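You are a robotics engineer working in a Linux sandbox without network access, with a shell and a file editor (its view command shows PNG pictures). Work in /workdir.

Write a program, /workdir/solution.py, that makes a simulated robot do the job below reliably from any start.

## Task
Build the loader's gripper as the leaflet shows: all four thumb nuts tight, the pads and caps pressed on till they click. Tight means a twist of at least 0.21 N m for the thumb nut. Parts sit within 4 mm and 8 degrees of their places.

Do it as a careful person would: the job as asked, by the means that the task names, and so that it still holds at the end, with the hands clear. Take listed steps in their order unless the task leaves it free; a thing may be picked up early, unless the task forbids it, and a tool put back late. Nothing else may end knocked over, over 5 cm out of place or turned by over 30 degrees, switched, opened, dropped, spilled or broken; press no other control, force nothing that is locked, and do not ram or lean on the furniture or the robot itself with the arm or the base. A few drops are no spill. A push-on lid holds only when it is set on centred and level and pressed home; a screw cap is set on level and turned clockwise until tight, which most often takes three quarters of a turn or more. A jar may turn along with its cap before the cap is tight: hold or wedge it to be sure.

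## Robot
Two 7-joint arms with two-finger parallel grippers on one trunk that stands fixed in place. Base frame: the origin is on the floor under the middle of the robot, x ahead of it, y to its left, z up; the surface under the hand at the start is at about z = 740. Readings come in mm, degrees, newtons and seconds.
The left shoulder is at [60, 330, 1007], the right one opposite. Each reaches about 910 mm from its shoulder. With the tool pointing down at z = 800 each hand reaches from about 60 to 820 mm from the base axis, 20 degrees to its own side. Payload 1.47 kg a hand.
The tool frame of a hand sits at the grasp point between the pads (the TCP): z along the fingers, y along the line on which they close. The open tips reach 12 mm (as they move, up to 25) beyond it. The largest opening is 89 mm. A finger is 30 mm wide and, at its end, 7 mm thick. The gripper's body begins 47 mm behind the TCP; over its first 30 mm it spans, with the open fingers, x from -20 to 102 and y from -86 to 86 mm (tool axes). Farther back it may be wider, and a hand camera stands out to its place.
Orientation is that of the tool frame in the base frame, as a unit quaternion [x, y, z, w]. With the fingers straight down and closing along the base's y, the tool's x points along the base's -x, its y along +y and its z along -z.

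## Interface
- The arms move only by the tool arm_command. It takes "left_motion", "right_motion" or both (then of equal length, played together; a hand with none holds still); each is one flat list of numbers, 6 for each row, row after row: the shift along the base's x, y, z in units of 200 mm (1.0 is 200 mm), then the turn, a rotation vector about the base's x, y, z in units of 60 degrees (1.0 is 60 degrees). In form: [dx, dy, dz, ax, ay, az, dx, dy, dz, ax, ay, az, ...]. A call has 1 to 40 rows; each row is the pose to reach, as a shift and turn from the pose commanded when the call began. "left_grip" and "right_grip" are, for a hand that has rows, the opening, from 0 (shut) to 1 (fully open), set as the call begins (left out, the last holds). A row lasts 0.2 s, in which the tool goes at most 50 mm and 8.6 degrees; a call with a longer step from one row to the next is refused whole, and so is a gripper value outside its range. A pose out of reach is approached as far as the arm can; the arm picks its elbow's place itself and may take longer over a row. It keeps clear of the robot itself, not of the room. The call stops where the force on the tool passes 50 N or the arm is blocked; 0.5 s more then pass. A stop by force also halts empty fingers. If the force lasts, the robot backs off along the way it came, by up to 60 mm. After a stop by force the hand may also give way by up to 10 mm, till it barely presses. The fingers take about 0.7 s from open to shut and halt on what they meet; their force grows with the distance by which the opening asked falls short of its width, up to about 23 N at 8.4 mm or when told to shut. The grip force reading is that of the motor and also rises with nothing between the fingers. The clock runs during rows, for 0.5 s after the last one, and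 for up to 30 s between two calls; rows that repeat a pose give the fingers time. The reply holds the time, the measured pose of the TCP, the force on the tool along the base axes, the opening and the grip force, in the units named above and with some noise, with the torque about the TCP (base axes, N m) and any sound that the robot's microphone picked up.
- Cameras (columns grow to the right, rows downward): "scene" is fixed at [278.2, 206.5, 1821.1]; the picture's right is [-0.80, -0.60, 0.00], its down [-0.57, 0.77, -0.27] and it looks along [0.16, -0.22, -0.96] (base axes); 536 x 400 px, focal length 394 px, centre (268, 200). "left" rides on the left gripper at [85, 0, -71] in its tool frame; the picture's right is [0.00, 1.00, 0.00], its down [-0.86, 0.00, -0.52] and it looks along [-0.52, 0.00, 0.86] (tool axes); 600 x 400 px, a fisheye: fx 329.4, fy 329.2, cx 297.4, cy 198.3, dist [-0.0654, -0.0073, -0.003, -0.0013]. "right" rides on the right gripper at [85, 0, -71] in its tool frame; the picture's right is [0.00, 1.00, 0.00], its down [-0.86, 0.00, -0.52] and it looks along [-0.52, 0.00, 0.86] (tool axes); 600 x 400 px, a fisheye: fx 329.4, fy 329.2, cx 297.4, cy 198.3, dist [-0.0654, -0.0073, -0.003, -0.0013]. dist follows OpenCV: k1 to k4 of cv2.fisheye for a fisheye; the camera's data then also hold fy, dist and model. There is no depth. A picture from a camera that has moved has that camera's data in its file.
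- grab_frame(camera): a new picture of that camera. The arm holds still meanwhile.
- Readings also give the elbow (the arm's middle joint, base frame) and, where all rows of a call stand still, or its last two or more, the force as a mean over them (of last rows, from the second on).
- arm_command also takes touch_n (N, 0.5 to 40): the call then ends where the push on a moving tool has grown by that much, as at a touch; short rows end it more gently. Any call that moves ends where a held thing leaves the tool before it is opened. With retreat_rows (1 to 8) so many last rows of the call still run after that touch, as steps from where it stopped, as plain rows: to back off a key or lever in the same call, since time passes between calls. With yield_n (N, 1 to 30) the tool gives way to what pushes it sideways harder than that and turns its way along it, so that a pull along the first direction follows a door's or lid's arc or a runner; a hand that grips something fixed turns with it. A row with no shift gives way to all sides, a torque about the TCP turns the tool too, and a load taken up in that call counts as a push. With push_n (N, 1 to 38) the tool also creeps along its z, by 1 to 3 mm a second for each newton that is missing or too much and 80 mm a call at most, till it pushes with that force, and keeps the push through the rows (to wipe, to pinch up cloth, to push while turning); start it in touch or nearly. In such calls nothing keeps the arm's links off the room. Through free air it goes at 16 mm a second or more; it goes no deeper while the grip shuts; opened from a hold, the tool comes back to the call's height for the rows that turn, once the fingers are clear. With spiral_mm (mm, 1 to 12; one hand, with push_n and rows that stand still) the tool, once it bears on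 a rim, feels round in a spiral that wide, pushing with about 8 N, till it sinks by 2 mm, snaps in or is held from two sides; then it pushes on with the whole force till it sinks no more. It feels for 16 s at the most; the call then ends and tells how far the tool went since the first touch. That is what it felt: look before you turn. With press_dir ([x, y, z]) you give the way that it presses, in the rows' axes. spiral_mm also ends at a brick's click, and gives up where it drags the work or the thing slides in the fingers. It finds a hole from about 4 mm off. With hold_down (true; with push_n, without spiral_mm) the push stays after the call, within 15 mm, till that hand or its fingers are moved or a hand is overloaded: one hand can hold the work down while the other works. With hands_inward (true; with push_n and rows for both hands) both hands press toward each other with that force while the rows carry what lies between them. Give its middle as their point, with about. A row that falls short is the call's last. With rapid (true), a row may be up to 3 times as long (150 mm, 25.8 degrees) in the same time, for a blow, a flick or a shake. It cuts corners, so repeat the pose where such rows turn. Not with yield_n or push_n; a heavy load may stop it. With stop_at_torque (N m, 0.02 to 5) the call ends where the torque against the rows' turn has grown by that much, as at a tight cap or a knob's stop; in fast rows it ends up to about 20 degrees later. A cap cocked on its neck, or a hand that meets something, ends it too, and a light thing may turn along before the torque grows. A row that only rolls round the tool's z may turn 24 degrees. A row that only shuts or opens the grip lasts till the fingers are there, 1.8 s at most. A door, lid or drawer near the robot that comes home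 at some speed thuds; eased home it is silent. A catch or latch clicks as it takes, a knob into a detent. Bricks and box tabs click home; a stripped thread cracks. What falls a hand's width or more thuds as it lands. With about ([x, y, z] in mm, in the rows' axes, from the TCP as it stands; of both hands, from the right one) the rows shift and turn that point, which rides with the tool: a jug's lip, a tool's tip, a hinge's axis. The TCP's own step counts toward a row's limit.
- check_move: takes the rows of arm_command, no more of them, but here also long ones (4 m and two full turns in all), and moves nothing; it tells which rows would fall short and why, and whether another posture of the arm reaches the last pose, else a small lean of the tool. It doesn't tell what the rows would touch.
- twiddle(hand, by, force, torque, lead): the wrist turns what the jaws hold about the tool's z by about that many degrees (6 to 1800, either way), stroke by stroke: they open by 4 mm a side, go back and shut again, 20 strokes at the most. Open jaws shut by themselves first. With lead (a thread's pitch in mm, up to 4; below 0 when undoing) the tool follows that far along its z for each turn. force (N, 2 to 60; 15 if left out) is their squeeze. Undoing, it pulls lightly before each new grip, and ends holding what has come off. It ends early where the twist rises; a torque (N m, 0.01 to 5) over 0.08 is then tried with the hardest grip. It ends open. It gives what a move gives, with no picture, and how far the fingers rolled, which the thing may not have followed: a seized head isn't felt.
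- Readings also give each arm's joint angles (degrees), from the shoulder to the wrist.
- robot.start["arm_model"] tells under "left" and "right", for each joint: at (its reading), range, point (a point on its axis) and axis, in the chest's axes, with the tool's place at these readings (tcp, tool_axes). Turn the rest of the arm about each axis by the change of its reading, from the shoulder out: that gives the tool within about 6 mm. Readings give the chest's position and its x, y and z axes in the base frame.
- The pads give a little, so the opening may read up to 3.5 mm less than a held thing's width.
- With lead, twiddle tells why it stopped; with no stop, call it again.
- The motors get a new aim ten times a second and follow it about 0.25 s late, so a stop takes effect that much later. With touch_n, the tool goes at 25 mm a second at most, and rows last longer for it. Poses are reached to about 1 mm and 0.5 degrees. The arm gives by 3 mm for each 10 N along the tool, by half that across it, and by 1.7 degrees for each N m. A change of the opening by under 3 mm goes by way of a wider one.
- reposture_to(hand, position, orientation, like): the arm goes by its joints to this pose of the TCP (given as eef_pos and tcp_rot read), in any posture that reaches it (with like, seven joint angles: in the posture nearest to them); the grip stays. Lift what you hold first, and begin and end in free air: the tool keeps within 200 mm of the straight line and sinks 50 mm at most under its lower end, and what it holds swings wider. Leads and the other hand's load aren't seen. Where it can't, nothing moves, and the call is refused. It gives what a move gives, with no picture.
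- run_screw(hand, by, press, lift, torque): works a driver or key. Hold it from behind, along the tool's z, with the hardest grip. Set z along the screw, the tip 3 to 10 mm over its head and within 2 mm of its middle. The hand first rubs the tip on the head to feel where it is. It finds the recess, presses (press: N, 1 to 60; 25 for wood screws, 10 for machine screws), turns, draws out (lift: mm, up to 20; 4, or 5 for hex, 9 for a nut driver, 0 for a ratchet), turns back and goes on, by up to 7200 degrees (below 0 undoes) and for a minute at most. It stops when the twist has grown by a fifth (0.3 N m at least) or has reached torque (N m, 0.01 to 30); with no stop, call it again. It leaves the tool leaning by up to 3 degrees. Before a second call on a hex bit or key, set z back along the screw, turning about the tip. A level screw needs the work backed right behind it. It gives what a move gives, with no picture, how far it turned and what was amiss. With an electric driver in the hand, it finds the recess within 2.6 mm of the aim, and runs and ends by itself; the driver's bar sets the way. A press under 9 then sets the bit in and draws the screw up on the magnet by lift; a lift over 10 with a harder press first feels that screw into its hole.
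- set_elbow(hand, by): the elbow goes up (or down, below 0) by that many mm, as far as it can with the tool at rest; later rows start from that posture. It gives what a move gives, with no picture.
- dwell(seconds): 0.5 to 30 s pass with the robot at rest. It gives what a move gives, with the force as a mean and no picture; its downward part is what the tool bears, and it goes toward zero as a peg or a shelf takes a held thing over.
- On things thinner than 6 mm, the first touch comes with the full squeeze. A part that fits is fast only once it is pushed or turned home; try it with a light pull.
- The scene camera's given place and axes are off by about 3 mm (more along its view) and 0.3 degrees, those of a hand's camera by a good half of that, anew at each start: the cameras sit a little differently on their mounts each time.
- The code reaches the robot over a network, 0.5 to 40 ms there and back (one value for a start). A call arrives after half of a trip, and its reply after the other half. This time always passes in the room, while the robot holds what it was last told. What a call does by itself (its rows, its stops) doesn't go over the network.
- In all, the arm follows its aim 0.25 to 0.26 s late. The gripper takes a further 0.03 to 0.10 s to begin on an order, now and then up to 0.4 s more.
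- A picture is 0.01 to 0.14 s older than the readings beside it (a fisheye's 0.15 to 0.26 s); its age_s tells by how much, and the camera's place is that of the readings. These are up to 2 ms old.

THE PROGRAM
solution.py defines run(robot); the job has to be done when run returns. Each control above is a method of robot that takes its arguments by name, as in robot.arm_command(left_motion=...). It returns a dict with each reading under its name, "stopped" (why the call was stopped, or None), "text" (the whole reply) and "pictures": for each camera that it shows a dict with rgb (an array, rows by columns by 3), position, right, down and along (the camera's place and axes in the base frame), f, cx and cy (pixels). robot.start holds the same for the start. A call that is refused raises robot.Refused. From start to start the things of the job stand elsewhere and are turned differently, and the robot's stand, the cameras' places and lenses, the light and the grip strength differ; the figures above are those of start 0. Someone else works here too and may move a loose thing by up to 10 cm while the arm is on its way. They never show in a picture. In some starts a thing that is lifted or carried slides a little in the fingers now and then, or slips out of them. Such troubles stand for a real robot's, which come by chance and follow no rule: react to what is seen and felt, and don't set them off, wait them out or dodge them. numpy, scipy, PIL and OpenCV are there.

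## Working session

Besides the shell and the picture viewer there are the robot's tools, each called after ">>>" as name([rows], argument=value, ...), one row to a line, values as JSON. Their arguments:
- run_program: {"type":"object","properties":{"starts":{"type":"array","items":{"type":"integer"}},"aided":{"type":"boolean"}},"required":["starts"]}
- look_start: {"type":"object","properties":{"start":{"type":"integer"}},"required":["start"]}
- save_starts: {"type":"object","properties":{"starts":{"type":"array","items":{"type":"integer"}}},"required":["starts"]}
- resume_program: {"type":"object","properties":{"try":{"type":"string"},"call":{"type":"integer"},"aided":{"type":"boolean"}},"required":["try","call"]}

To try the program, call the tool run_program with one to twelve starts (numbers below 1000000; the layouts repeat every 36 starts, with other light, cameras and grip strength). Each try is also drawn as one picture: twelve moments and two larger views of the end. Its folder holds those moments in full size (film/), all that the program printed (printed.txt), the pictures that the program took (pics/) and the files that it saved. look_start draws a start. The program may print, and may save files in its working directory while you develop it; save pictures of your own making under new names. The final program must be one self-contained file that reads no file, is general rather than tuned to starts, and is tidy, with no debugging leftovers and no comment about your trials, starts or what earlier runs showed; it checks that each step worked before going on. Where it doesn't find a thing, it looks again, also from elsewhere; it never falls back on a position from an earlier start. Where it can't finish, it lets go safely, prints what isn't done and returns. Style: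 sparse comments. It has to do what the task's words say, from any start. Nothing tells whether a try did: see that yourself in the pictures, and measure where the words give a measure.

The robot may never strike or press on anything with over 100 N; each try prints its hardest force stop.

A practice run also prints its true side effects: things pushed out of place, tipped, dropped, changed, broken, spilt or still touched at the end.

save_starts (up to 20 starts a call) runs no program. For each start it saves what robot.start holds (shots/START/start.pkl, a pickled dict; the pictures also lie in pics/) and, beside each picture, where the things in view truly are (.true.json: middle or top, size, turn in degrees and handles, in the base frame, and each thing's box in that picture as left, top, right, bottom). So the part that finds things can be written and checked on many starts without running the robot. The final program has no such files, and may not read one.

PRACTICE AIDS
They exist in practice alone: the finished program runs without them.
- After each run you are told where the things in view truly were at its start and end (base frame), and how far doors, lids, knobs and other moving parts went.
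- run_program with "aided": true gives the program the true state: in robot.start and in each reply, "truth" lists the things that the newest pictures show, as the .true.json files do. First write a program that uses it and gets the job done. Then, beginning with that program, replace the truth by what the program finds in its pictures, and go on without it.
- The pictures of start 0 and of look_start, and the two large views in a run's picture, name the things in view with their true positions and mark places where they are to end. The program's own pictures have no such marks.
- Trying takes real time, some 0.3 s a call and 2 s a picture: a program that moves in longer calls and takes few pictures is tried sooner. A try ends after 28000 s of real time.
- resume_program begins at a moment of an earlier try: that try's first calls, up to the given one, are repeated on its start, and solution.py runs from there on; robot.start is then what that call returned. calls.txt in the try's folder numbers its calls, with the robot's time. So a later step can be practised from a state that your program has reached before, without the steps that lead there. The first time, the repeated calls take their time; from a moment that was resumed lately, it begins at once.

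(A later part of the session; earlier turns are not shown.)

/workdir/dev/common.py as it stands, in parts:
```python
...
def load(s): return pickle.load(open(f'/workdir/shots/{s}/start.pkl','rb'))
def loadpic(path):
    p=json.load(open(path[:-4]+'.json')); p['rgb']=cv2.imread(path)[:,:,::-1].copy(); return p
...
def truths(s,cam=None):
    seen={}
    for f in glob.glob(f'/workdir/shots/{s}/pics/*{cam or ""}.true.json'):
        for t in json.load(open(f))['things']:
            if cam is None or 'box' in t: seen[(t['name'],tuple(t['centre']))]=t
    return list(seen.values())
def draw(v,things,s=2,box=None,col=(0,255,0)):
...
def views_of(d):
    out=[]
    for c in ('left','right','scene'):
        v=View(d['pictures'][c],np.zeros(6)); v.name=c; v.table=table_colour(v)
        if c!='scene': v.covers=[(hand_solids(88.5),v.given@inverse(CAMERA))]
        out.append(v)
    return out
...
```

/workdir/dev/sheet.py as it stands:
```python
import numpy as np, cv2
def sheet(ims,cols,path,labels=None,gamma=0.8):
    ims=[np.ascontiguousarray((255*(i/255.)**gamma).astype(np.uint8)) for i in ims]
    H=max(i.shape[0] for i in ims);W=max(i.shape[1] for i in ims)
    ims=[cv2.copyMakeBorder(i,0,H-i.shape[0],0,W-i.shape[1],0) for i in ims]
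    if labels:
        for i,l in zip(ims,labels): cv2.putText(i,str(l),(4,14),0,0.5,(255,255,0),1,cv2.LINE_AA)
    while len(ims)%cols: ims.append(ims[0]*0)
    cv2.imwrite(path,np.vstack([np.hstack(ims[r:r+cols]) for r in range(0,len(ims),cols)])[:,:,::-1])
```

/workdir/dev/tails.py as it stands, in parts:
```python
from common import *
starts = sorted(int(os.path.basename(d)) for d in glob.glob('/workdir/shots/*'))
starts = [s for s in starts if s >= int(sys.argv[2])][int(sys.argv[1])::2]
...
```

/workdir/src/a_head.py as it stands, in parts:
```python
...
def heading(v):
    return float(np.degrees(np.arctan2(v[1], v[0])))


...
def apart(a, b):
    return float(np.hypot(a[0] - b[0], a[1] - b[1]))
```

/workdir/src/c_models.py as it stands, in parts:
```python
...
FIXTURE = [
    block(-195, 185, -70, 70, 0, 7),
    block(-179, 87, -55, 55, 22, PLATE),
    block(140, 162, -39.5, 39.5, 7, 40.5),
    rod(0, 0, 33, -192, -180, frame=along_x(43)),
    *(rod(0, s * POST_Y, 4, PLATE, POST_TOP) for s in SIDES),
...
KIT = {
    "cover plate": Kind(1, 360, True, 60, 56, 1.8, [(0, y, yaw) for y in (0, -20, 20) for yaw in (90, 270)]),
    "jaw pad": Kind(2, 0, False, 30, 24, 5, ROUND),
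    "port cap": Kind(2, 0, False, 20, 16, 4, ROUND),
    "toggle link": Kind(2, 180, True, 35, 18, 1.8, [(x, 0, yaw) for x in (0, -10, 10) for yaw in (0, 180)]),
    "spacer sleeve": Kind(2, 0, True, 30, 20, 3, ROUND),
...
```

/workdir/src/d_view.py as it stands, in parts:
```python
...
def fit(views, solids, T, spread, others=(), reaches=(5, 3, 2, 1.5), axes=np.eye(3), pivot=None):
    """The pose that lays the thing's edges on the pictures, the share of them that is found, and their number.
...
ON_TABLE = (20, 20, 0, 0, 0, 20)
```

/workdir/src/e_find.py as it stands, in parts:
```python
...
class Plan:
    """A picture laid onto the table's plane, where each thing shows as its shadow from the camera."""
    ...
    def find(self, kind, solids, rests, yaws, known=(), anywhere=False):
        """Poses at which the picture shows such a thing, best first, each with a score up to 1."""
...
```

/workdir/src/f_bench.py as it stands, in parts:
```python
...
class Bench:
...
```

View /workdir/runs/036_start13215/film.png

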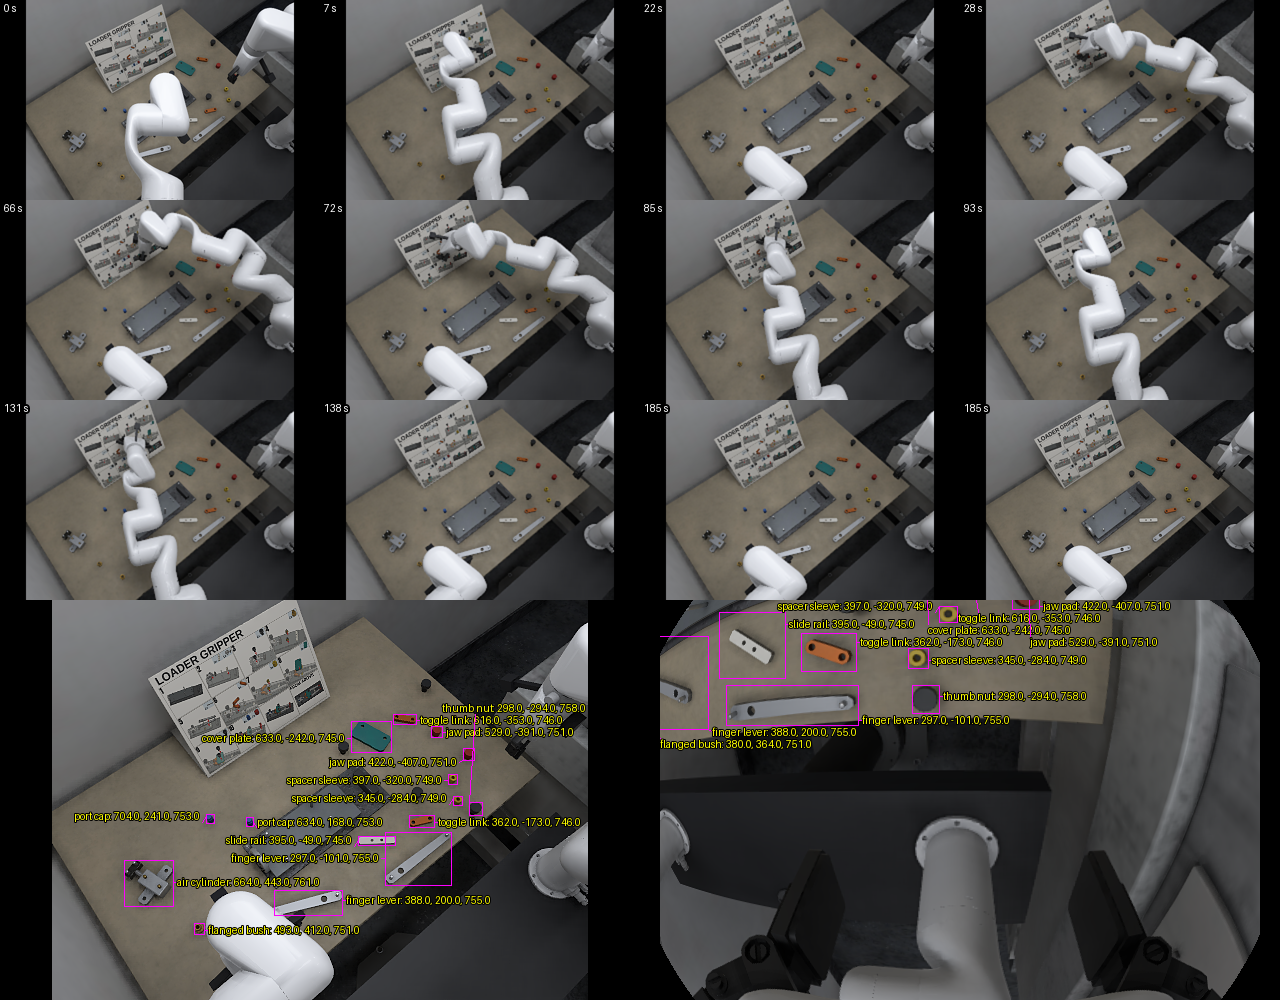

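```bash
cd /workdir; cat src/d_view.py; cat dev/caltest2.py; cat dev/common.py; cat dev/y1.py; nproc
```

```text
# ---------------------------------------------------------------- cameras and edge fitting

class View:
    """One picture; `fix` corrects the camera's given place and axes (3 mm, 3 degrees)."""

    def __init__(self, picture, fix, covers=()):
        self.rgb = np.asarray(picture["rgb"])
        u, _, vt = np.linalg.svd(np.array([picture["right"], picture["down"], picture["along"]], float).T)
        self.given = pose(picture["position"], u @ vt)
        self.focal = np.array([picture["f"], picture.get("fy", picture["f"])], float)
        self.centre = np.array([picture["cx"], picture["cy"]], float)
        self.dist = np.asarray(picture.get("dist", ()), float).ravel()
        self.fisheye = picture.get("model") == "fisheye"
        self.covers = list(covers)
        self.tone = cv2.GaussianBlur(np.sqrt(self.rgb.astype(np.float32) + 8), (0, 0), 0.7)
        self.correct(fix)

    def correct(self, fix):
        self.frame = self.given @ pose(fix[:3], turn(fix[3:]))
        self.eye = self.frame[:3, 3]

    def stretch(self, angle):
        a, k = angle * angle, self.dist
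        return 1 + a * (k[0] + a * (k[1] + a * (k[2] + a * k[3])))

    def project(self, X):
        c = (np.asarray(X, float) - self.eye) @ self.frame[:3, :3]
        r = np.hypot(c[..., 0], c[..., 1]) + 1e-9
        if self.fisheye:
            angle = np.minimum(np.arctan2(r, c[..., 2]), 1.3)
            scale = angle * self.stretch(angle) / r
        else:
            scale = 1 / np.maximum(c[..., 2], 1.0)
        return self.centre + self.focal * c[..., :2] * scale[..., None]

    def ray(self, uv):
        m = (np.asarray(uv, float) - self.centre) / self.focal
        r = np.linalg.norm(m, axis=-1, keepdims=True) + 1e-9
        if not self.fisheye:
            return unit(np.concatenate([m, np.ones_like(r)], -1)) @ self.frame[:3, :3].T
        angle = r
        for _ in range(8):
            angle = r / self.stretch(angle)
        return np.concatenate([m / r * np.sin(angle), np.cos(angle)], -1) @ self.frame[:3, :3].T

    def on_plane(self, uv, z):
        ray = self.ray(uv)
        return self.eye + ray * ((z - self.eye[2]) / np.minimum(ray[..., 2], -1e-3))[..., None]

    def inside(self, uv, margin=4):
        h, w = self.rgb.shape[:2]
        ok = (uv > margin).all(-1) & (uv < np.array([w, h]) - 1 - margin).all(-1)
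        if self.fisheye:
            ok &= np.linalg.norm(uv - self.centre, axis=-1) < 0.93 * self.focal[0]
        return ok

    def sample(self, image, uv):
        uv = uv.astype(np.float32)
        return cv2.remap(image, uv[..., 0], uv[..., 1], cv2.INTER_LINEAR, borderMode=cv2.BORDER_REPLICATE)

    def hidden(self, X, things, grow):
        out = np.zeros(len(X), bool)
        for solids, T in things:
            back = inverse(T)
            local, eye = apply(back, X), apply(back, self.eye)
            for solid in solids:
                out |= solid.crossing(local, eye, grow) < 1
        return out

    def trace(self, things):
        """For each pixel: the point that it shows, and on which of the things (-1: on the table's plane)."""
        h, w = self.rgb.shape[:2]
        ends = self.on_plane(np.dstack(np.meshgrid(np.arange(w), np.arange(h))), TABLE)
        share, which = np.ones((h, w)), np.full((h, w), -1)
        for i, (solids, T) in enumerate(things):
            for solid in solids:
                uv = self.project(apply(T, solid.points @ solid.frame[:3, :3].T + solid.frame[:3, 3]))
                a, b = (np.clip(c, 0, [w, h]).astype(int) for c in (uv.min(0) - 25, uv.max(0) + 25))
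                box = np.s_[a[1]:b[1], a[0]:b[0]]
                t = solid.crossing(apply(inverse(T), self.eye), apply(inverse(T), ends[box]))
                which[box][t < share[box]] = i
                share[box] = np.minimum(share[box], t)
        return self.eye + share[..., None] * (ends - self.eye), which

    def edges(self, solids, T, others=()):
        """Points and tangents, in the thing's frame, of its edges that this picture shows."""
        eye = apply(inverse(T), self.eye)
        points, tangents = (np.vstack(a) for a in zip(*(s.edges(eye) for s in solids)))
        X = apply(T, points)
        ok = self.inside(self.project(X)) & ~self.hidden(X, [(solids, T)], -0.3)
        ok[ok] = ~(self.hidden(X[ok], others, -0.3) | self.hidden(X[ok], self.covers, 1.0))
        return points[ok], tangents[ok]

    def across(self, X, tangents):
        uv = self.project(X)
        t = unit(self.project(X + 0.1 * tangents) - uv)
        return uv, t, np.stack([-t[..., 1], t[..., 0]], -1)

    def search(self, X, tangents, reach):
        """The nearest clear step in the picture across each edge point, and how clear it is."""
        uv, t, n = self.across(X, tangents)
        s = np.arange(-reach - 1.5, reach + 1.51, 0.5)
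        line = uv[:, None] + s[None, :, None] * n[:, None]
        profile = sum(self.sample(self.tone, line + k * t[:, None]) for k in (-1.2, 0, 1.2)) / 3
        step = np.linalg.norm(profile[:, 3:] - profile[:, :-3], axis=2) / 1.5
        s = (s[3:] + s[:-3]) / 2
        peak = (step[:, 1:-1] >= step[:, :-2]) & (step[:, 1:-1] >= step[:, 2:])
        merit = peak * np.sqrt(step[:, 1:-1]) * np.exp(-0.5 * (s[1:-1] / (0.7 * reach)) ** 2)
        i, rows = merit.argmax(1) + 1, np.arange(len(uv))
        a, b, c = step[rows, i - 1], step[rows, i], step[rows, i + 1]
        offset = s[i] + 0.25 * np.clip((c - a) / np.maximum(2 * b - a - c, 1e-6), -2, 2)
        return uv + offset[:, None] * n, n, np.clip((b - 0.08) / 0.35, 0, 1) * (merit.max(1) > 0)


def solve(residuals, weights, x, prior, scale, start=None):
    """Robust Gauss-Newton; `prior` is each parameter's spread about `start`."""
    start = np.zeros(len(x)) if start is None else start
    r = residuals(x)
    J = np.stack([(residuals(x + 1e-3 * e) - r) / 1e-3 for e in np.eye(len(x))], 1)
    step = np.zeros(len(x))
    for _ in range(5):
        w = weights / (1 + ((r + J @ step) / scale) ** 2) ** 1.5
        H = J.T @ (J * w[:, None]) + np.diag(prior ** -2.0)
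        step = -np.linalg.solve(H, J.T @ (w * r) + (x - start) / prior ** 2)
    return x + step, r + J @ step, H


def moved(T, x, pivot):
    """T shifted by x[:3] and turned by x[3:] about a point, all in the base frame."""
    R = turn(x[3:6])
    return pose(pivot + R @ (T[:3, 3] - pivot) + x[:3], R @ T[:3, :3])


Fit = namedtuple("Fit", "T support count")


def fit(views, solids, T, spread, others=(), reaches=(5, 3, 2, 1.5), axes=np.eye(3), pivot=None):
    """The pose that lays the thing's edges on the pictures, the share of them that is found, and their number.

    `spread` tells how far it may lie from T: three shifts along `axes` and three turns about them.
    """
    pivot = apply(T, middle(solids)) if pivot is None else pivot
    spread = np.array(spread, float)
    free = spread > 0
    basis = np.kron(np.eye(2), axes)[:, free]
    x = np.zeros(free.sum())
    for reach in reaches:
        now, seen = moved(T, basis @ x, pivot), []
        for view in views:
            P, t = view.edges(solids, now, others)
            if len(P) > 3:
                seen.append((view, P, *view.search(apply(now, P), t @ now[:3, :3].T, reach)))
        if not seen:
            return Fit(T, 0.0, 0)

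        def residuals(y):
            M = moved(T, basis @ y, pivot)
            return np.concatenate([((v.project(apply(M, P)) - q) * n).sum(1) for v, P, q, n, _ in seen])

        weights = np.concatenate([s[-1] for s in seen])
        x, r, _ = solve(residuals, weights, x, spread[free], reach / 3)
    return Fit(moved(T, basis @ x, pivot), float(np.sum(np.sqrt(weights) * (np.abs(r) < 0.9)) / max(len(r), 20)), len(r))


def merit(hit):
    """Edges found count for a pose and edges missed against it."""
    return (hit.support - 0.45) * hit.count


def fit_about(enough, views, solids, T, *settings):
    """Like `fit`; with less than `enough` of the edges found, a clearly better match is sought a few mm around."""
    hit = fit(views, solids, T, *settings)
    shifts = np.vstack([circle(0, 0, 3.5, 6), circle(0, 0, 7, 12)]) if hit.support < enough else ()
    others = (fit(views, solids, shifted(T, np.r_[shift, 0]), *settings) for shift in shifts)
    return max([hit] + [other for other in others if other.support > max(hit.support + 0.2, 0.6)], key=merit)


def best_fit(views, solids, starts, *settings, **more):
    return max((fit(views, solids, T, *settings, **more) for T in starts), key=lambda hit: hit.support)


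ON_TABLE = (20, 20, 0, 0, 0, 20)
from caltest import *
import time
part = int(sys.argv[1]); rng = np.random.default_rng(part)
for d in sorted(glob.glob('/workdir/runs/02[013]_*'))[part::2]:
    views, scene = survey_views(d); T = true_base(d); out = []
    given = [v.given for v in views]
    for k in (0, 2, 2):
        extra = {n: (k == 2) * rng.normal(0, 1, 6) * [2.5, 2.5, 2.5, .25, .25, .25] for n in ('left', 'right')}
        for v, g in zip(views, given):
            v.given = g @ pose(extra[v.name][:3], turn(extra[v.name][3:])); v.correct(np.zeros(6))
        S = Bench(views[:2] + [scene]).base if k == 0 else moved(T, np.r_[rng.uniform(-18, 18, 2), 0, 0, 0, rng.uniform(-1.5, 1.5)], T[:3, 3])
        t = time.process_time(); B, fixes, sup = calibrate(views, S)
        out.append(f'{apart(S[:3,3],T[:3,3]):4.1f}->{apart(B[:3,3],T[:3,3]):.1f} {heading(B[:,0])+90:+.2f} s{sup:.2f}')
    print(d.split('/')[-1].ljust(14), ' | '.join(out), round(time.process_time() - t), flush=True)
import pickle,sys,json,glob,os
for _f in sorted(glob.glob(os.environ.get('SRC','/workdir/src')+'/[a-z]_*.py')): exec(compile(open(_f).read(),_f,'exec'))
from sheet import sheet
def load(s): return pickle.load(open(f'/workdir/shots/{s}/start.pkl','rb'))
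def loadpic(path):
    p=json.load(open(path[:-4]+'.json')); p['rgb']=cv2.imread(path)[:,:,::-1].copy(); return p
def truthpose(t):
    c=t['centre']; n=t['name']; T=flat(c[0],c[1],TABLE,t['yaw'])
    if n=='slide rail': T=T@flat(0,0,0,90)
    if n=='air cylinder': T=T@flat(-21,0)
    if n=='finger lever': T=T@flat(-59.5,0)
    return T
def truths(s,cam=None):
    seen={}
    for f in glob.glob(f'/workdir/shots/{s}/pics/*{cam or ""}.true.json'):
        for t in json.load(open(f))['things']:
            if cam is None or 'box' in t: seen[(t['name'],tuple(t['centre']))]=t
    return list(seen.values())
def draw(v,things,s=2,box=None,col=(0,255,0)):
    im=cv2.resize(v.rgb,None,fx=s,fy=s,interpolation=cv2.INTER_CUBIC); A=[]
    for solids,T in things:
        P,t=v.edges(solids,T); uv=v.project(apply(T,P)); A.append(uv)
        for p in (uv+0.5)*s-0.5: cv2.circle(im,(int(p[0]*16),int(p[1]*16)),10,col,-1,cv2.LINE_AA,4)
    if box:
        uv=np.vstack(A); a=np.maximum(((uv.min(0)-box)*s).astype(int),0); b=((uv.max(0)+box)*s).astype(int); im=im[a[1]:b[1],a[0]:b[0]]
    return im

QUIET=[True]
def note(*a):
    if not QUIET[0]: print(*[np.round(x,2).tolist() if isinstance(x,np.ndarray) else (round(x,2) if isinstance(x,float) else x) for x in a])
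def show(*a): pass
def checkpoint(*a): pass
def log_call(*a): pass
def log_view(*a): pass
def views_of(d):
    out=[]
    for c in ('left','right','scene'):
        v=View(d['pictures'][c],np.zeros(6)); v.name=c; v.table=table_colour(v)
        if c!='scene': v.covers=[(hand_solids(88.5),v.given@inverse(CAMERA))]
        out.append(v)
    return out
import re,ast
def run_views(run):
    """call number -> View, plus the log lines"""
    d=sorted(glob.glob(f'/workdir/runs/{run}*'))[0]; lines=open(d+'/log.txt').read().split('\n')
    pics=[f for f in sorted(glob.glob(d+'/pics/*.png'),key=lambda f:int(os.path.basename(f).split('_')[0])) if not os.path.basename(f).startswith('000')]
    fix={}; out={}; w={'l':88.5,'r':88.5}; k=0
    for l in lines:
        if l.startswith('calibrated'):
            x=np.array(ast.literal_eval(l[l.index('['):l.index(']')+1])); fix={'left':x[3:9],'right':x[9:15]}
    for l in lines:
        m=re.match(r'\s+#(\d+) t=\S+ (\w) .* w ([\d.]+) ',l)
        if m: w[m[2]]=float(m[3])
        m=re.match(r'\s+#(\d+) look (\w+)',l)
        if m:
            out[int(m[1])]=(pics[k],m[2],w[m[2][0]]); k+=1
    class Lazy(dict):
        def __missing__(s,n):
            f,name,op=out[n]; v=View(loadpic(f),fix.get(name,np.zeros(6))); v.name=name; v.n=n; v.tool=v.given@inverse(CAMERA); v.covers=[(hand_solids(op),v.tool)]
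            v.table=table_colour(View(loadpic(d+f'/pics/000_{name}.png'),np.zeros(6))); s[n]=v; return v
    V=Lazy(); V.all=sorted(out); V.dir=d
    return V,lines
import sys
from common import *
d='/workdir/runs/'+sys.argv[1]
calls=[l.split() for l in open(d+'/calls.txt')]
G=[int(c[0]) for c in calls if c[3].startswith('grab')]
pics=[f for f in sorted(glob.glob(d+'/pics/*.png'),key=lambda f:int(os.path.basename(f).split('_')[0])) if not os.path.basename(f).startswith('000')]
P=dict(zip(G,pics))
if __name__=='__main__':
    ns=[int(x) for x in sys.argv[4:]]
    sc=float(sys.argv[3])
    sheet([cv2.resize(loadpic(P[n])['rgb'],None,fx=sc,fy=sc,interpolation=cv2.INTER_AREA) for n in ns],int(sys.argv[2]),'/workdir/v/y.png',[f'{n} {P[n][-9:-4]}' for n in ns])
2
```

>>> save_starts(starts=[13215])

```text
shots/13215: start.pkl, pics/000_scene.true.json, pics/000_right.true.json, pics/000_left.true.json
```

```bash
cd /workdir/dev; cat ../src/e_find.py; cat > z1.py <<'E'
from common import *
d=load(13215); views=views_of(d)
print([ (t['name'],t['centre']) for t in truths(13215) if t['name'] not in KIT])
plans=[Plan(v,v.table,(150,-700),(1350,700),3.0) for v in views]
ims=[]
allhits=[]
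for v,p in zip(views,plans):
    hs=p.find("fixture", FIXTURE, [np.eye(4)], [range(-105, -70, 5)], anywhere=True)
    for s,T in hs[:4]:
        h=fit(views,FIXTURE,T,ON_TABLE)
        print(v.name,round(s,2),T[:3,3].round(),round(heading(T[:,0])),'->',h.T[:3,3].round(),round(heading(h.T[:,0])),round(h.support,2),h.count)
b=Bench(views); print(b.base[:3,3],heading(b.base[:,0]))
L=pickle.load(open('layouts/3.pkl','rb')); print(type(L), L.keys() if hasattr(L,'keys') else None)
sheet([draw(v,[(FIXTURE,b.base)],1) for v in views],3,'/workdir/v/y.png',[v.name for v in views])
E
OMP_NUM_THREADS=1 python3 z1.py
```

```text
# ---------------------------------------------------------------- finding things by colour and outline

def log_colours(view):
    c = np.log(cv2.GaussianBlur(view.rgb.astype(np.float32), (0, 0), 0.8) + 3)
    return np.dstack([c[..., 0] - c[..., 1], c[..., 2] - c[..., 1], c.mean(2)])


def table_colour(view):
    grid = np.mgrid[380:760:10, -450:450:10].reshape(2, -1).T
    uv = view.project(np.c_[grid, np.full(len(grid), TABLE)])
    c = view.sample(log_colours(view), uv[view.inside(uv)][None])[0]
    first = np.median(c[c[:, 1] <= np.percentile(c[:, 1], 40)], axis=0)
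    return np.median(c[np.abs(c[:, :2] - first[:2]).max(1) < 0.05], axis=0)


def colour_masks(c):
    """Which pixels have each kind's colour; `c` is log red, blue and brightness against the table's."""
    red, blue, light = c[..., 0], c[..., 1], c[..., 2]
    hue, strength = np.degrees(np.arctan2(blue, red)), np.hypot(red, blue)
    grey = (0.9 * blue - 0.43 * red > 0.065) & (strength < 0.33) & (red < 0.1)
    yellow = (hue > -105) & (hue < -62) & (strength > 0.17)
    return {
        "table": (0.9 * blue - 0.43 * red <= 0.065) & (strength < 0.12),
        "fixture": grey,
        "slide rail": grey & (light > -0.6),
        "air cylinder": grey | (light < -1.2),
        "finger lever": grey & (light > -1.1),
        "thumb nut": (grey & (light < -0.33)) | ((light < -1.1) & (strength < 0.33)),
        "flanged bush": yellow,
        "spacer sleeve": yellow,
        "toggle link": (hue > -62) & (hue < -22) & (strength > 0.22),
        "jaw pad": (np.abs(hue) < 22) & (strength > 0.3),
        "cover plate": (np.abs(hue) > 152) & (strength > 0.33),
        "port cap": (hue > 105) & (hue < 150) & (strength > 0.36),
    }


def grown(mask, by):
    return cv2.dilate(mask.astype(np.uint8), disc(by)) > 0


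class Plan:
    """A picture laid onto the table's plane, where each thing shows as its shadow from the camera."""

    def __init__(self, view, table, low, high, step):
        self.view, self.low, self.step = view, np.array(low, float), step
        x, y = np.meshgrid(np.arange(low[0], high[0], step), np.arange(low[1], high[1], step))
        uv = view.project(np.dstack([x, y, np.full(x.shape, TABLE)]))
        self.shape = x.shape
        self.seen = view.inside(uv) & ~grown(self.shadow(view.covers), 3 / step)
        colours = view.sample(log_colours(view), uv) - table
        bare = self.seen & (np.abs(colours[..., :2]).max(2) < 0.05)
        if bare.mean() > 0.05:
            colours -= np.median(colours[bare], axis=0)
        self.colours = colours
        self.masks = {k: m & self.seen for k, m in colour_masks(colours).items()}
        bare = cv2.erode(self.masks["table"].astype(np.uint8), np.ones((5, 5), np.uint8))
        count, labels, stats, _ = cv2.connectedComponentsWithStats(bare)
        wide = [i for i in range(1, count) if stats[i, 4] * step ** 2 > 1500]
        self.top = np.zeros(self.shape, np.uint8)
        if wide:
            cv2.fillConvexPoly(self.top, cv2.convexHull(cv2.findNonZero(np.isin(labels, wide).astype(np.uint8))), 1)
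        self.top = self.top > 0

    def cast(self, X):
        eye = self.view.eye
        scale = (eye[2] - TABLE) / np.maximum(eye[2] - X[..., 2:], 8.0)
        return (eye[:2] + (X[..., :2] - eye[:2]) * scale - self.low) / self.step

    def shadow(self, things, corner=(0, 0), shape=None):
        mask = np.zeros(shape or self.shape, np.uint8)
        for solids, T in things:
            for solid in solids:
                outline = (self.cast(apply(T, solid.corners)) - corner) * 8
                cv2.fillConvexPoly(mask, cv2.convexHull(outline.astype(np.int32)), 1, shift=3)
        return mask > 0

    def share(self, kind, solids, T, others):
        """How much of the thing's shadow has its colour."""
        body = self.shadow([(solids, T)]) & self.seen & ~self.shadow(others)
        return float(self.masks[kind][body].mean()) if body.sum() > 10 else 1.0

    def under(self, cell, T, solids):
        """T shifted so that the shadow of the thing's middle falls on this cell."""
        eye, mid = self.view.eye, apply(T, middle(solids))
        xy = eye[:2] + (self.low + cell * self.step - eye[:2]) * (eye[2] - mid[2]) / (eye[2] - TABLE)
        return shifted(T, np.r_[xy - mid[:2], 0])

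    def slide(self, solids, T, inner, outer, play):
        """The best shift of the thing's shadow within `play` cells: its score and the pose."""
        cells = self.cast(apply(T, corners_of(solids)))
        rim = int(np.ceil(7 / self.step))
        a, b = np.floor(cells.min(0)).astype(int) - rim, np.ceil(cells.max(0)).astype(int) + rim + 1
        body = self.shadow([(solids, T)], a, tuple(b - a)[::-1])
        ring = grown(body, rim) & ~grown(body, 1)
        size, centre = tuple(int(v) for v in b - a + 2 * play), tuple((a + b - 1) / 2)
        score = sum(cv2.matchTemplate(cv2.getRectSubPix(field, size, centre), np.float32(m / m.sum()), cv2.TM_CCORR)
                    for field, m in ((inner, body), (outer, ring)))
        _, best, _, at = cv2.minMaxLoc(score)
        return best - 1, self.under(self.cast(apply(T, middle(solids))) + at - play, T, solids)

    def find(self, kind, solids, rests, yaws, known=(), anywhere=False):
        """Poses at which the picture shows such a thing, best first, each with a score up to 1."""
        taken = grown(self.shadow(known), 1)
        own = self.masks[kind] & ~taken
        unknown = taken | ~self.seen | (~self.top & ~own)
        around = ~own if anywhere else self.masks["table"]
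        inner = np.float32(np.pad((own + 0.35 * (taken | ~self.seen))[1:-1, 1:-1], 1))
        outer = np.float32(np.maximum(around, 0.75 * unknown))
        left = cv2.morphologyEx(np.uint8(own & (self.top | anywhere)), cv2.MORPH_OPEN, np.ones((2, 2), np.uint8))
        size = max(np.prod(np.sort(np.ptp(s.corners, axis=0))[:2]) for s in solids) / self.step ** 2
        size = max(size, 0.5 * max(cv2.contourArea(np.float32(s.outline)) for s in solids) / self.step ** 2)
        found = []
        count, labels, stats, _ = cv2.connectedComponentsWithStats(left)
        for i in range(1, count):
            if not 0.4 * size < stats[i, 4] < 60 * size:
                continue
            blob = labels == i
            if kind in ("flanged bush", "spacer sleeve"):
                red, blue = self.colours[blob].mean(0)[:2]
                if (red > -0.195 * blue) != (kind == "flanged bush"):
                    continue
            for _ in range(3):
                cells = cv2.findNonZero(np.uint8(blob))[:, 0]
                centre, play = (cells.min(0) + cells.max(0)) / 2, np.ptp(cells, axis=0) // 2 + 2
                tries = [(R, yaw) for R, steps in zip(rests, yaws) for yaw in steps]
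                _, T = max((self.slide(solids, self.under(centre, flat(0, 0, TABLE, yaw) @ R, solids), inner, outer, play)
                            for R, yaw in tries), key=lambda hit: hit[0])
                score, T = self.slide(solids, T, inner, outer, np.array([4, 4]))
                if score < 0.35:
                    break
                found.append((score, T))
                blob &= ~grown(self.shadow([(solids, T)]), 3 / self.step)
                if blob.sum() < 0.6 * size:
                    break
        return sorted(found, key=lambda hit: -hit[0])
[]
left 0.98 [531.  23. 740.] -90 -> [527.  23. 740.] -90 0.45 3361
left 0.96 [528.  26. 740.] -90 -> [526.  23. 740.] -90 0.45 3362
left 0.96 [528.  26. 740.] -90 -> [526.  23. 740.] -90 0.45 3362
left 0.96 [528.  26. 740.] -90 -> [526.  23. 740.] -90 0.45 3362
right 0.97 [528.  26. 740.] -90 -> [526.  23. 740.] -90 0.45 3362
right 0.92 [526.  22. 740.] -90 -> [526.  23. 740.] -90 0.45 3362
right 0.92 [526.  22. 740.] -90 -> [526.  23. 740.] -90 0.45 3362
right 0.92 [526.  22. 740.] -90 -> [526.  23. 740.] -90 0.45 3362
scene 0.48 [816. -33. 740.] -95 -> [816. -35. 740.] -95 0.46 2570
scene 0.48 [816. -33. 740.] -95 -> [816. -35. 740.] -95 0.46 2570
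scene 0.48 [816. -33. 740.] -95 -> [816. -35. 740.] -95 0.46 2570
[815.56082752 -34.50092268 740.        ] -94.74025321282474
<class 'dict'> dict_keys(['base', 'leaflet', 'loose', 'fitted', 'pictures', 'last_seen', 'hands', 'readings', 'n', 'tag'])
```

View /workdir/v/y.png

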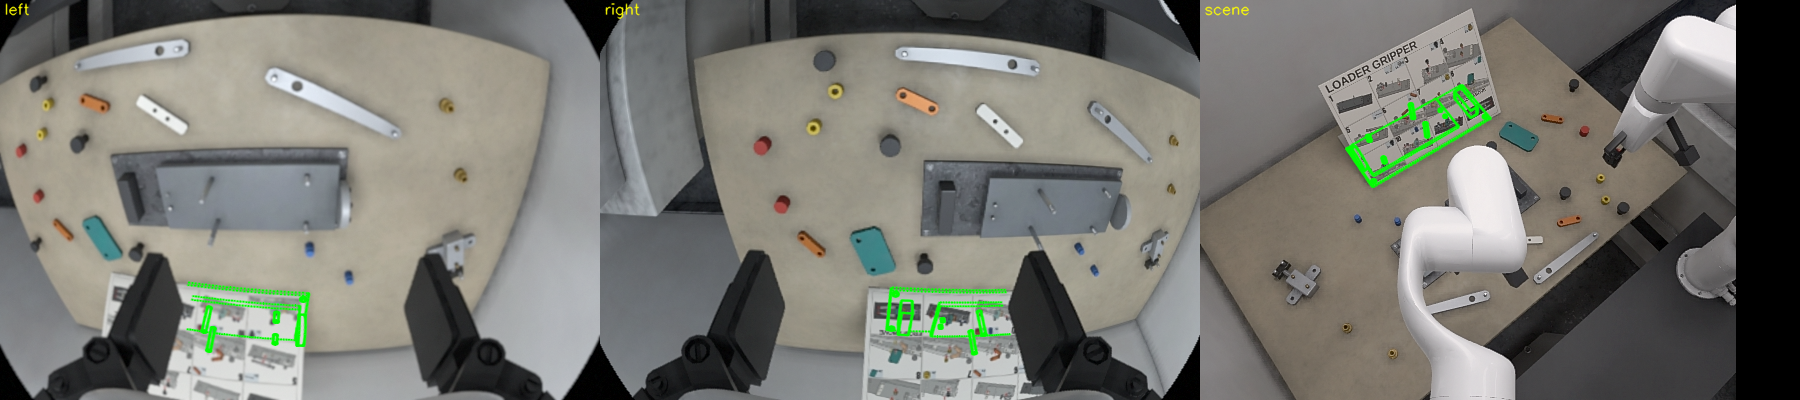

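```bash
cd /workdir/dev; cat caltest.py | head -40; ls ../shots | wc -l; ls ../runs | wc -l; cat > z2.py <<'E'
from common import *
import time
part=int(sys.argv[1]); out={}
dirs={}
for d in sorted(glob.glob('/workdir/runs/*_start*')):
    if os.path.exists(d+'/pics/000_left.png') and os.path.exists(d+'/pics/000_scene.png'): dirs.setdefault(int(d.split('start')[-1].split('_')[0]),d+'/pics')
for d in glob.glob('/workdir/shots/*'):
    if os.path.exists(d+'/pics/000_left.png'): dirs[int(os.path.basename(d))]=d+'/pics'
for s in sorted(dirs)[part::2]:
    views=views_of({'pictures':{c:loadpic(f'{dirs[s]}/000_{c}.png') for c in ('left','right','scene')}})
    base=pickle.load(open(f'layouts/{s%36}.pkl','rb'))['base']
    plans=[Plan(v,v.table,(150,-700),(1350,700),3.0) for v in views]
    rows=[]
    for v,p in zip(views,plans):
        seen=[]
        for sc,T in p.find("fixture", FIXTURE, [np.eye(4)], [range(-105, -70, 5)], anywhere=True):
            if any(apart(T[:3,3],q)<30 for q in seen): continue
            seen.append(T[:3,3]); h=fit(views,FIXTURE,T,ON_TABLE)
            rows.append((v.name,len(seen),sc,h.support,apart(h.T[:3,3],base[:3,3]),h.T))
    out[s]=rows
    print(s,s%36,' | '.join(f'{n[0]}{k} {sc:.2f} {su:.2f} {e:.0f}' for n,k,sc,su,e,_ in rows),flush=True)
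pickle.dump(out,open(f'z2_{part}.pkl','wb'))
E
(OMP_NUM_THREADS=1 timeout 280 python3 z2.py 0 > z2_0.txt 2>&1 &) ; OMP_NUM_THREADS=1 timeout 280 python3 z2.py 1 > z2_1.txt 2>&1; sleep 3; cat z2_0.txt z2_1.txt | wc -l; head -30 z2_0.txt
```

```text
from common import *
import re
def survey_views(d):
    pics = sorted(glob.glob(d + '/pics/*.png'))
    def mk(p):
        v = View(loadpic(p), np.zeros(6)); v.name = p[:-4].split('_')[-1]
        if v.name != 'scene': v.covers = [(hand_solids(88.5), v.given @ inverse(CAMERA))]
        return v
    first = [mk(p) for p in pics[:3]]
    tables = {v.name: table_colour(v) for v in first}
    views = first[:2] + [mk(p) for p in pics[3:11]]
    for v in views + first[2:]: v.table = tables[v.name]
    return views, first[2]
def true_base(d):
    b = [l for l in open(d + '/log.txt') if l.startswith('base')][-1]
    x, y = map(float, re.findall(r'-?\d+\.\d+', b)[:2])
    return flat(round((x - 25) / 50) * 50 + 25, round((y - 25) / 50) * 50 + 25, TABLE, -90)
if __name__ == '__main__':
    d = '/workdir/runs/023_start2930'
    views, scene = survey_views(d)
    b = Bench(views[:2] + [scene]); print(b.base[:3, 3])
    T = true_base(d)
    for v in views[:2] + [scene]:
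        for S in (T, b.base):
            h = fit([v], FIXTURE, S, ON_TABLE); print(v.name, h.T[:2, 3], h.support, h.count)
    ims = [draw(v, [(FIXTURE, b.base)], 2, 20) for v in views[:2] + [scene]]
    sheet(ims, 2, '/workdir/v/cal.png')
82
152
138
0 0 l1 0.96 0.54 0 | l2 0.65 0.28 556 | r1 0.95 0.54 0 | r2 0.70 0.34 648 | r3 0.54 0.39 560 | s1 0.66 0.54 0 | s2 0.48 0.42 296 | s3 0.45 0.29 606 | s4 0.45 0.22 637
2 2 l1 0.92 0.56 1 | l2 0.58 0.25 610 | l3 0.50 0.34 553 | r1 0.89 0.63 3 | r2 0.57 0.30 572 | s1 0.99 0.63 4 | s2 0.44 0.33 293
4 4 l1 0.96 0.47 3 | l2 0.58 0.13 781 | l3 0.38 0.14 611 | l4 0.37 0.19 332 | r1 0.95 0.48 3 | r2 0.55 0.17 610 | r3 0.44 0.19 423 | r4 0.42 0.15 441 | s1 0.54 0.27 14
6 6 l1 0.95 0.63 1 | l2 0.60 0.35 581 | r1 0.82 0.63 1 | r2 0.44 0.32 375 | r3 0.43 0.32 395 | s1 0.95 0.59 6
8 8 l1 0.97 0.60 3 | l2 0.59 0.22 618 | l3 0.38 0.09 720 | r1 0.97 0.61 3 | r2 0.57 0.24 659 | r3 0.37 0.31 297 | s1 0.86 0.51 7
10 10 l1 0.94 0.56 1 | l2 0.65 0.27 606 | r1 0.92 0.56 1 | r2 0.63 0.25 627 | s1 0.74 0.55 1
12 12 l1 0.95 0.68 1 | l2 0.58 0.20 658 | l3 0.39 0.18 332 | l4 0.38 0.29 639 | r1 0.99 0.68 1 | r2 0.58 0.22 563 | s1 0.79 0.68 1
14 14 l1 0.88 0.63 3 | l2 0.58 0.36 420 | r1 0.79 0.58 4 | r2 0.57 0.36 481 | s1 1.00 0.58 4 | s2 0.49 0.36 409
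16 16 l1 0.95 0.58 2 | l2 0.56 0.38 643 | r1 0.86 0.58 2 | r2 0.70 0.11 646 | r3 0.51 0.30 339 | s1 0.91 0.49 5
18 18 l1 0.88 0.61 2 | l2 0.56 0.30 425 | r1 0.89 0.62 1 | r2 0.57 0.33 618 | s1 0.76 0.61 1 | s2 0.48 0.12 501
5000 32 l1 0.88 0.62 2 | l2 0.63 0.36 394 | r1 0.91 0.62 2 | r2 0.64 0.20 655 | s1 0.71 0.62 2
5002 34 l1 0.97 0.69 1 | l2 0.58 0.32 619 | l3 0.40 0.31 368 | l4 0.36 0.19 226 | r1 0.95 0.70 1 | r2 0.69 0.19 691 | r3 0.48 0.37 531 | s1 0.96 0.70 1
5004 0 l1 0.96 0.55 1 | l2 0.66 0.23 568 | l3 0.56 0.20 555 | r1 0.94 0.56 1 | r2 0.68 0.27 643 | s1 0.70 0.54 1 | s2 0.45 0.38 292
5006 2 l1 0.90 0.74 3 | l2 0.54 0.32 420 | r1 0.93 0.74 3 | r2 0.70 0.28 643 | s1 0.78 0.74 3 | s2 0.46 0.42 295
5008 4 l1 0.93 0.57 1 | l2 0.59 0.31 488 | l3 0.58 0.21 623 | r1 0.97 0.57 1 | r2 0.58 0.34 599 | r3 0.41 0.16 423 | s1 0.66 0.27 23
5010 6 l1 0.94 0.56 0 | l2 0.58 0.24 585 | l3 0.52 0.27 557 | r1 0.87 0.56 0 | r2 0.69 0.16 694 | s1 0.71 0.56 0
5012 8 l1 0.96 0.52 1 | l2 0.57 0.14 667 | r1 0.96 0.52 1 | r2 0.55 0.12 678 | s1 0.66 0.53 3
5014 10 l1 0.96 0.48 2 | l2 0.66 0.35 606 | r1 0.95 0.47 2 | r2 0.58 0.23 616 | r3 0.57 0.27 563 | s1 0.73 0.42 12
5016 12 l1 0.92 0.53 1 | l2 0.66 0.22 661 | l3 0.49 0.31 477 | r1 0.97 0.53 1 | r2 0.63 0.16 602 | s1 0.62 0.15 657
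5018 14 l1 0.84 0.40 2 | l2 0.59 0.19 440 | l3 0.56 0.35 331 | r1 0.65 0.42 7 | r2 0.51 0.29 436 | s1 0.70 0.38 14
6020 8 l1 0.97 0.58 3 | l2 0.58 0.16 707 | r1 0.98 0.59 3 | r2 0.58 0.27 697 | s1 0.75 0.59 3
6022 10 l1 0.96 0.57 4 | l2 0.57 0.35 457 | r1 0.92 0.57 3 | r2 0.69 0.22 635 | r3 0.54 0.23 551 | s1 0.73 0.56 3
6024 12 l1 0.94 0.52 2 | l2 0.58 0.16 751 | r1 0.98 0.52 2 | r2 0.60 0.20 572 | s1 0.49 0.20 621
6026 14 l1 0.87 0.72 0 | l2 0.57 0.37 391 | r1 0.85 0.72 0 | r2 0.58 0.21 326 | r3 0.47 0.37 291 | r4 0.37 0.31 365 | r5 0.35 0.31 392 | s1 0.99 0.72 0 | s2 0.43 0.38 309
6028 16 l1 0.91 0.48 1 | l2 0.57 0.31 532 | r1 0.86 0.48 1 | r2 0.65 0.20 599 | r3 0.64 0.29 496 | r4 0.38 0.38 293 | r5 0.37 0.37 302 | s1 0.52 0.33 10 | s2 0.44 0.33 330
6030 18 l1 0.84 0.64 1 | l2 0.66 0.35 391 | r1 0.87 0.64 1 | r2 0.61 0.33 393 | s1 0.97 0.62 1
6032 20 l1 0.97 0.49 4 | l2 0.63 0.30 602 | l3 0.56 0.30 494 | l4 0.40 0.24 330 | r1 0.95 0.50 4 | r2 0.55 0.20 571 | s1 0.40 0.22 641
6034 22 l1 0.97 0.53 1 | l2 0.66 0.25 593 | r1 0.95 0.53 1 | r2 0.56 0.01 718 | r3 0.37 0.29 299 | s1 0.69 0.49 2 | s2 0.46 0.23 609
6036 24 l1 0.95 0.60 4 | l2 0.58 0.09 703 | l3 0.36 0.35 277 | l4 0.35 0.19 650 | r1 0.97 0.60 4 | r2 0.65 0.31 585 | r3 0.60 0.22 618 | r4 0.58 0.24 523 | r5 0.52 0.22 135 | r6 0.42 0.19 372 | s1 0.70 0.48 8
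6038 26 l1 0.91 0.52 2 | l2 0.61 0.22 592 | l3 0.52 0.39 526 | r1 0.89 0.53 1 | r2 0.56 0.30 626 | r3 0.50 0.33 539 | s1 0.96 0.49 9 | s2 0.49 0.35 383
```

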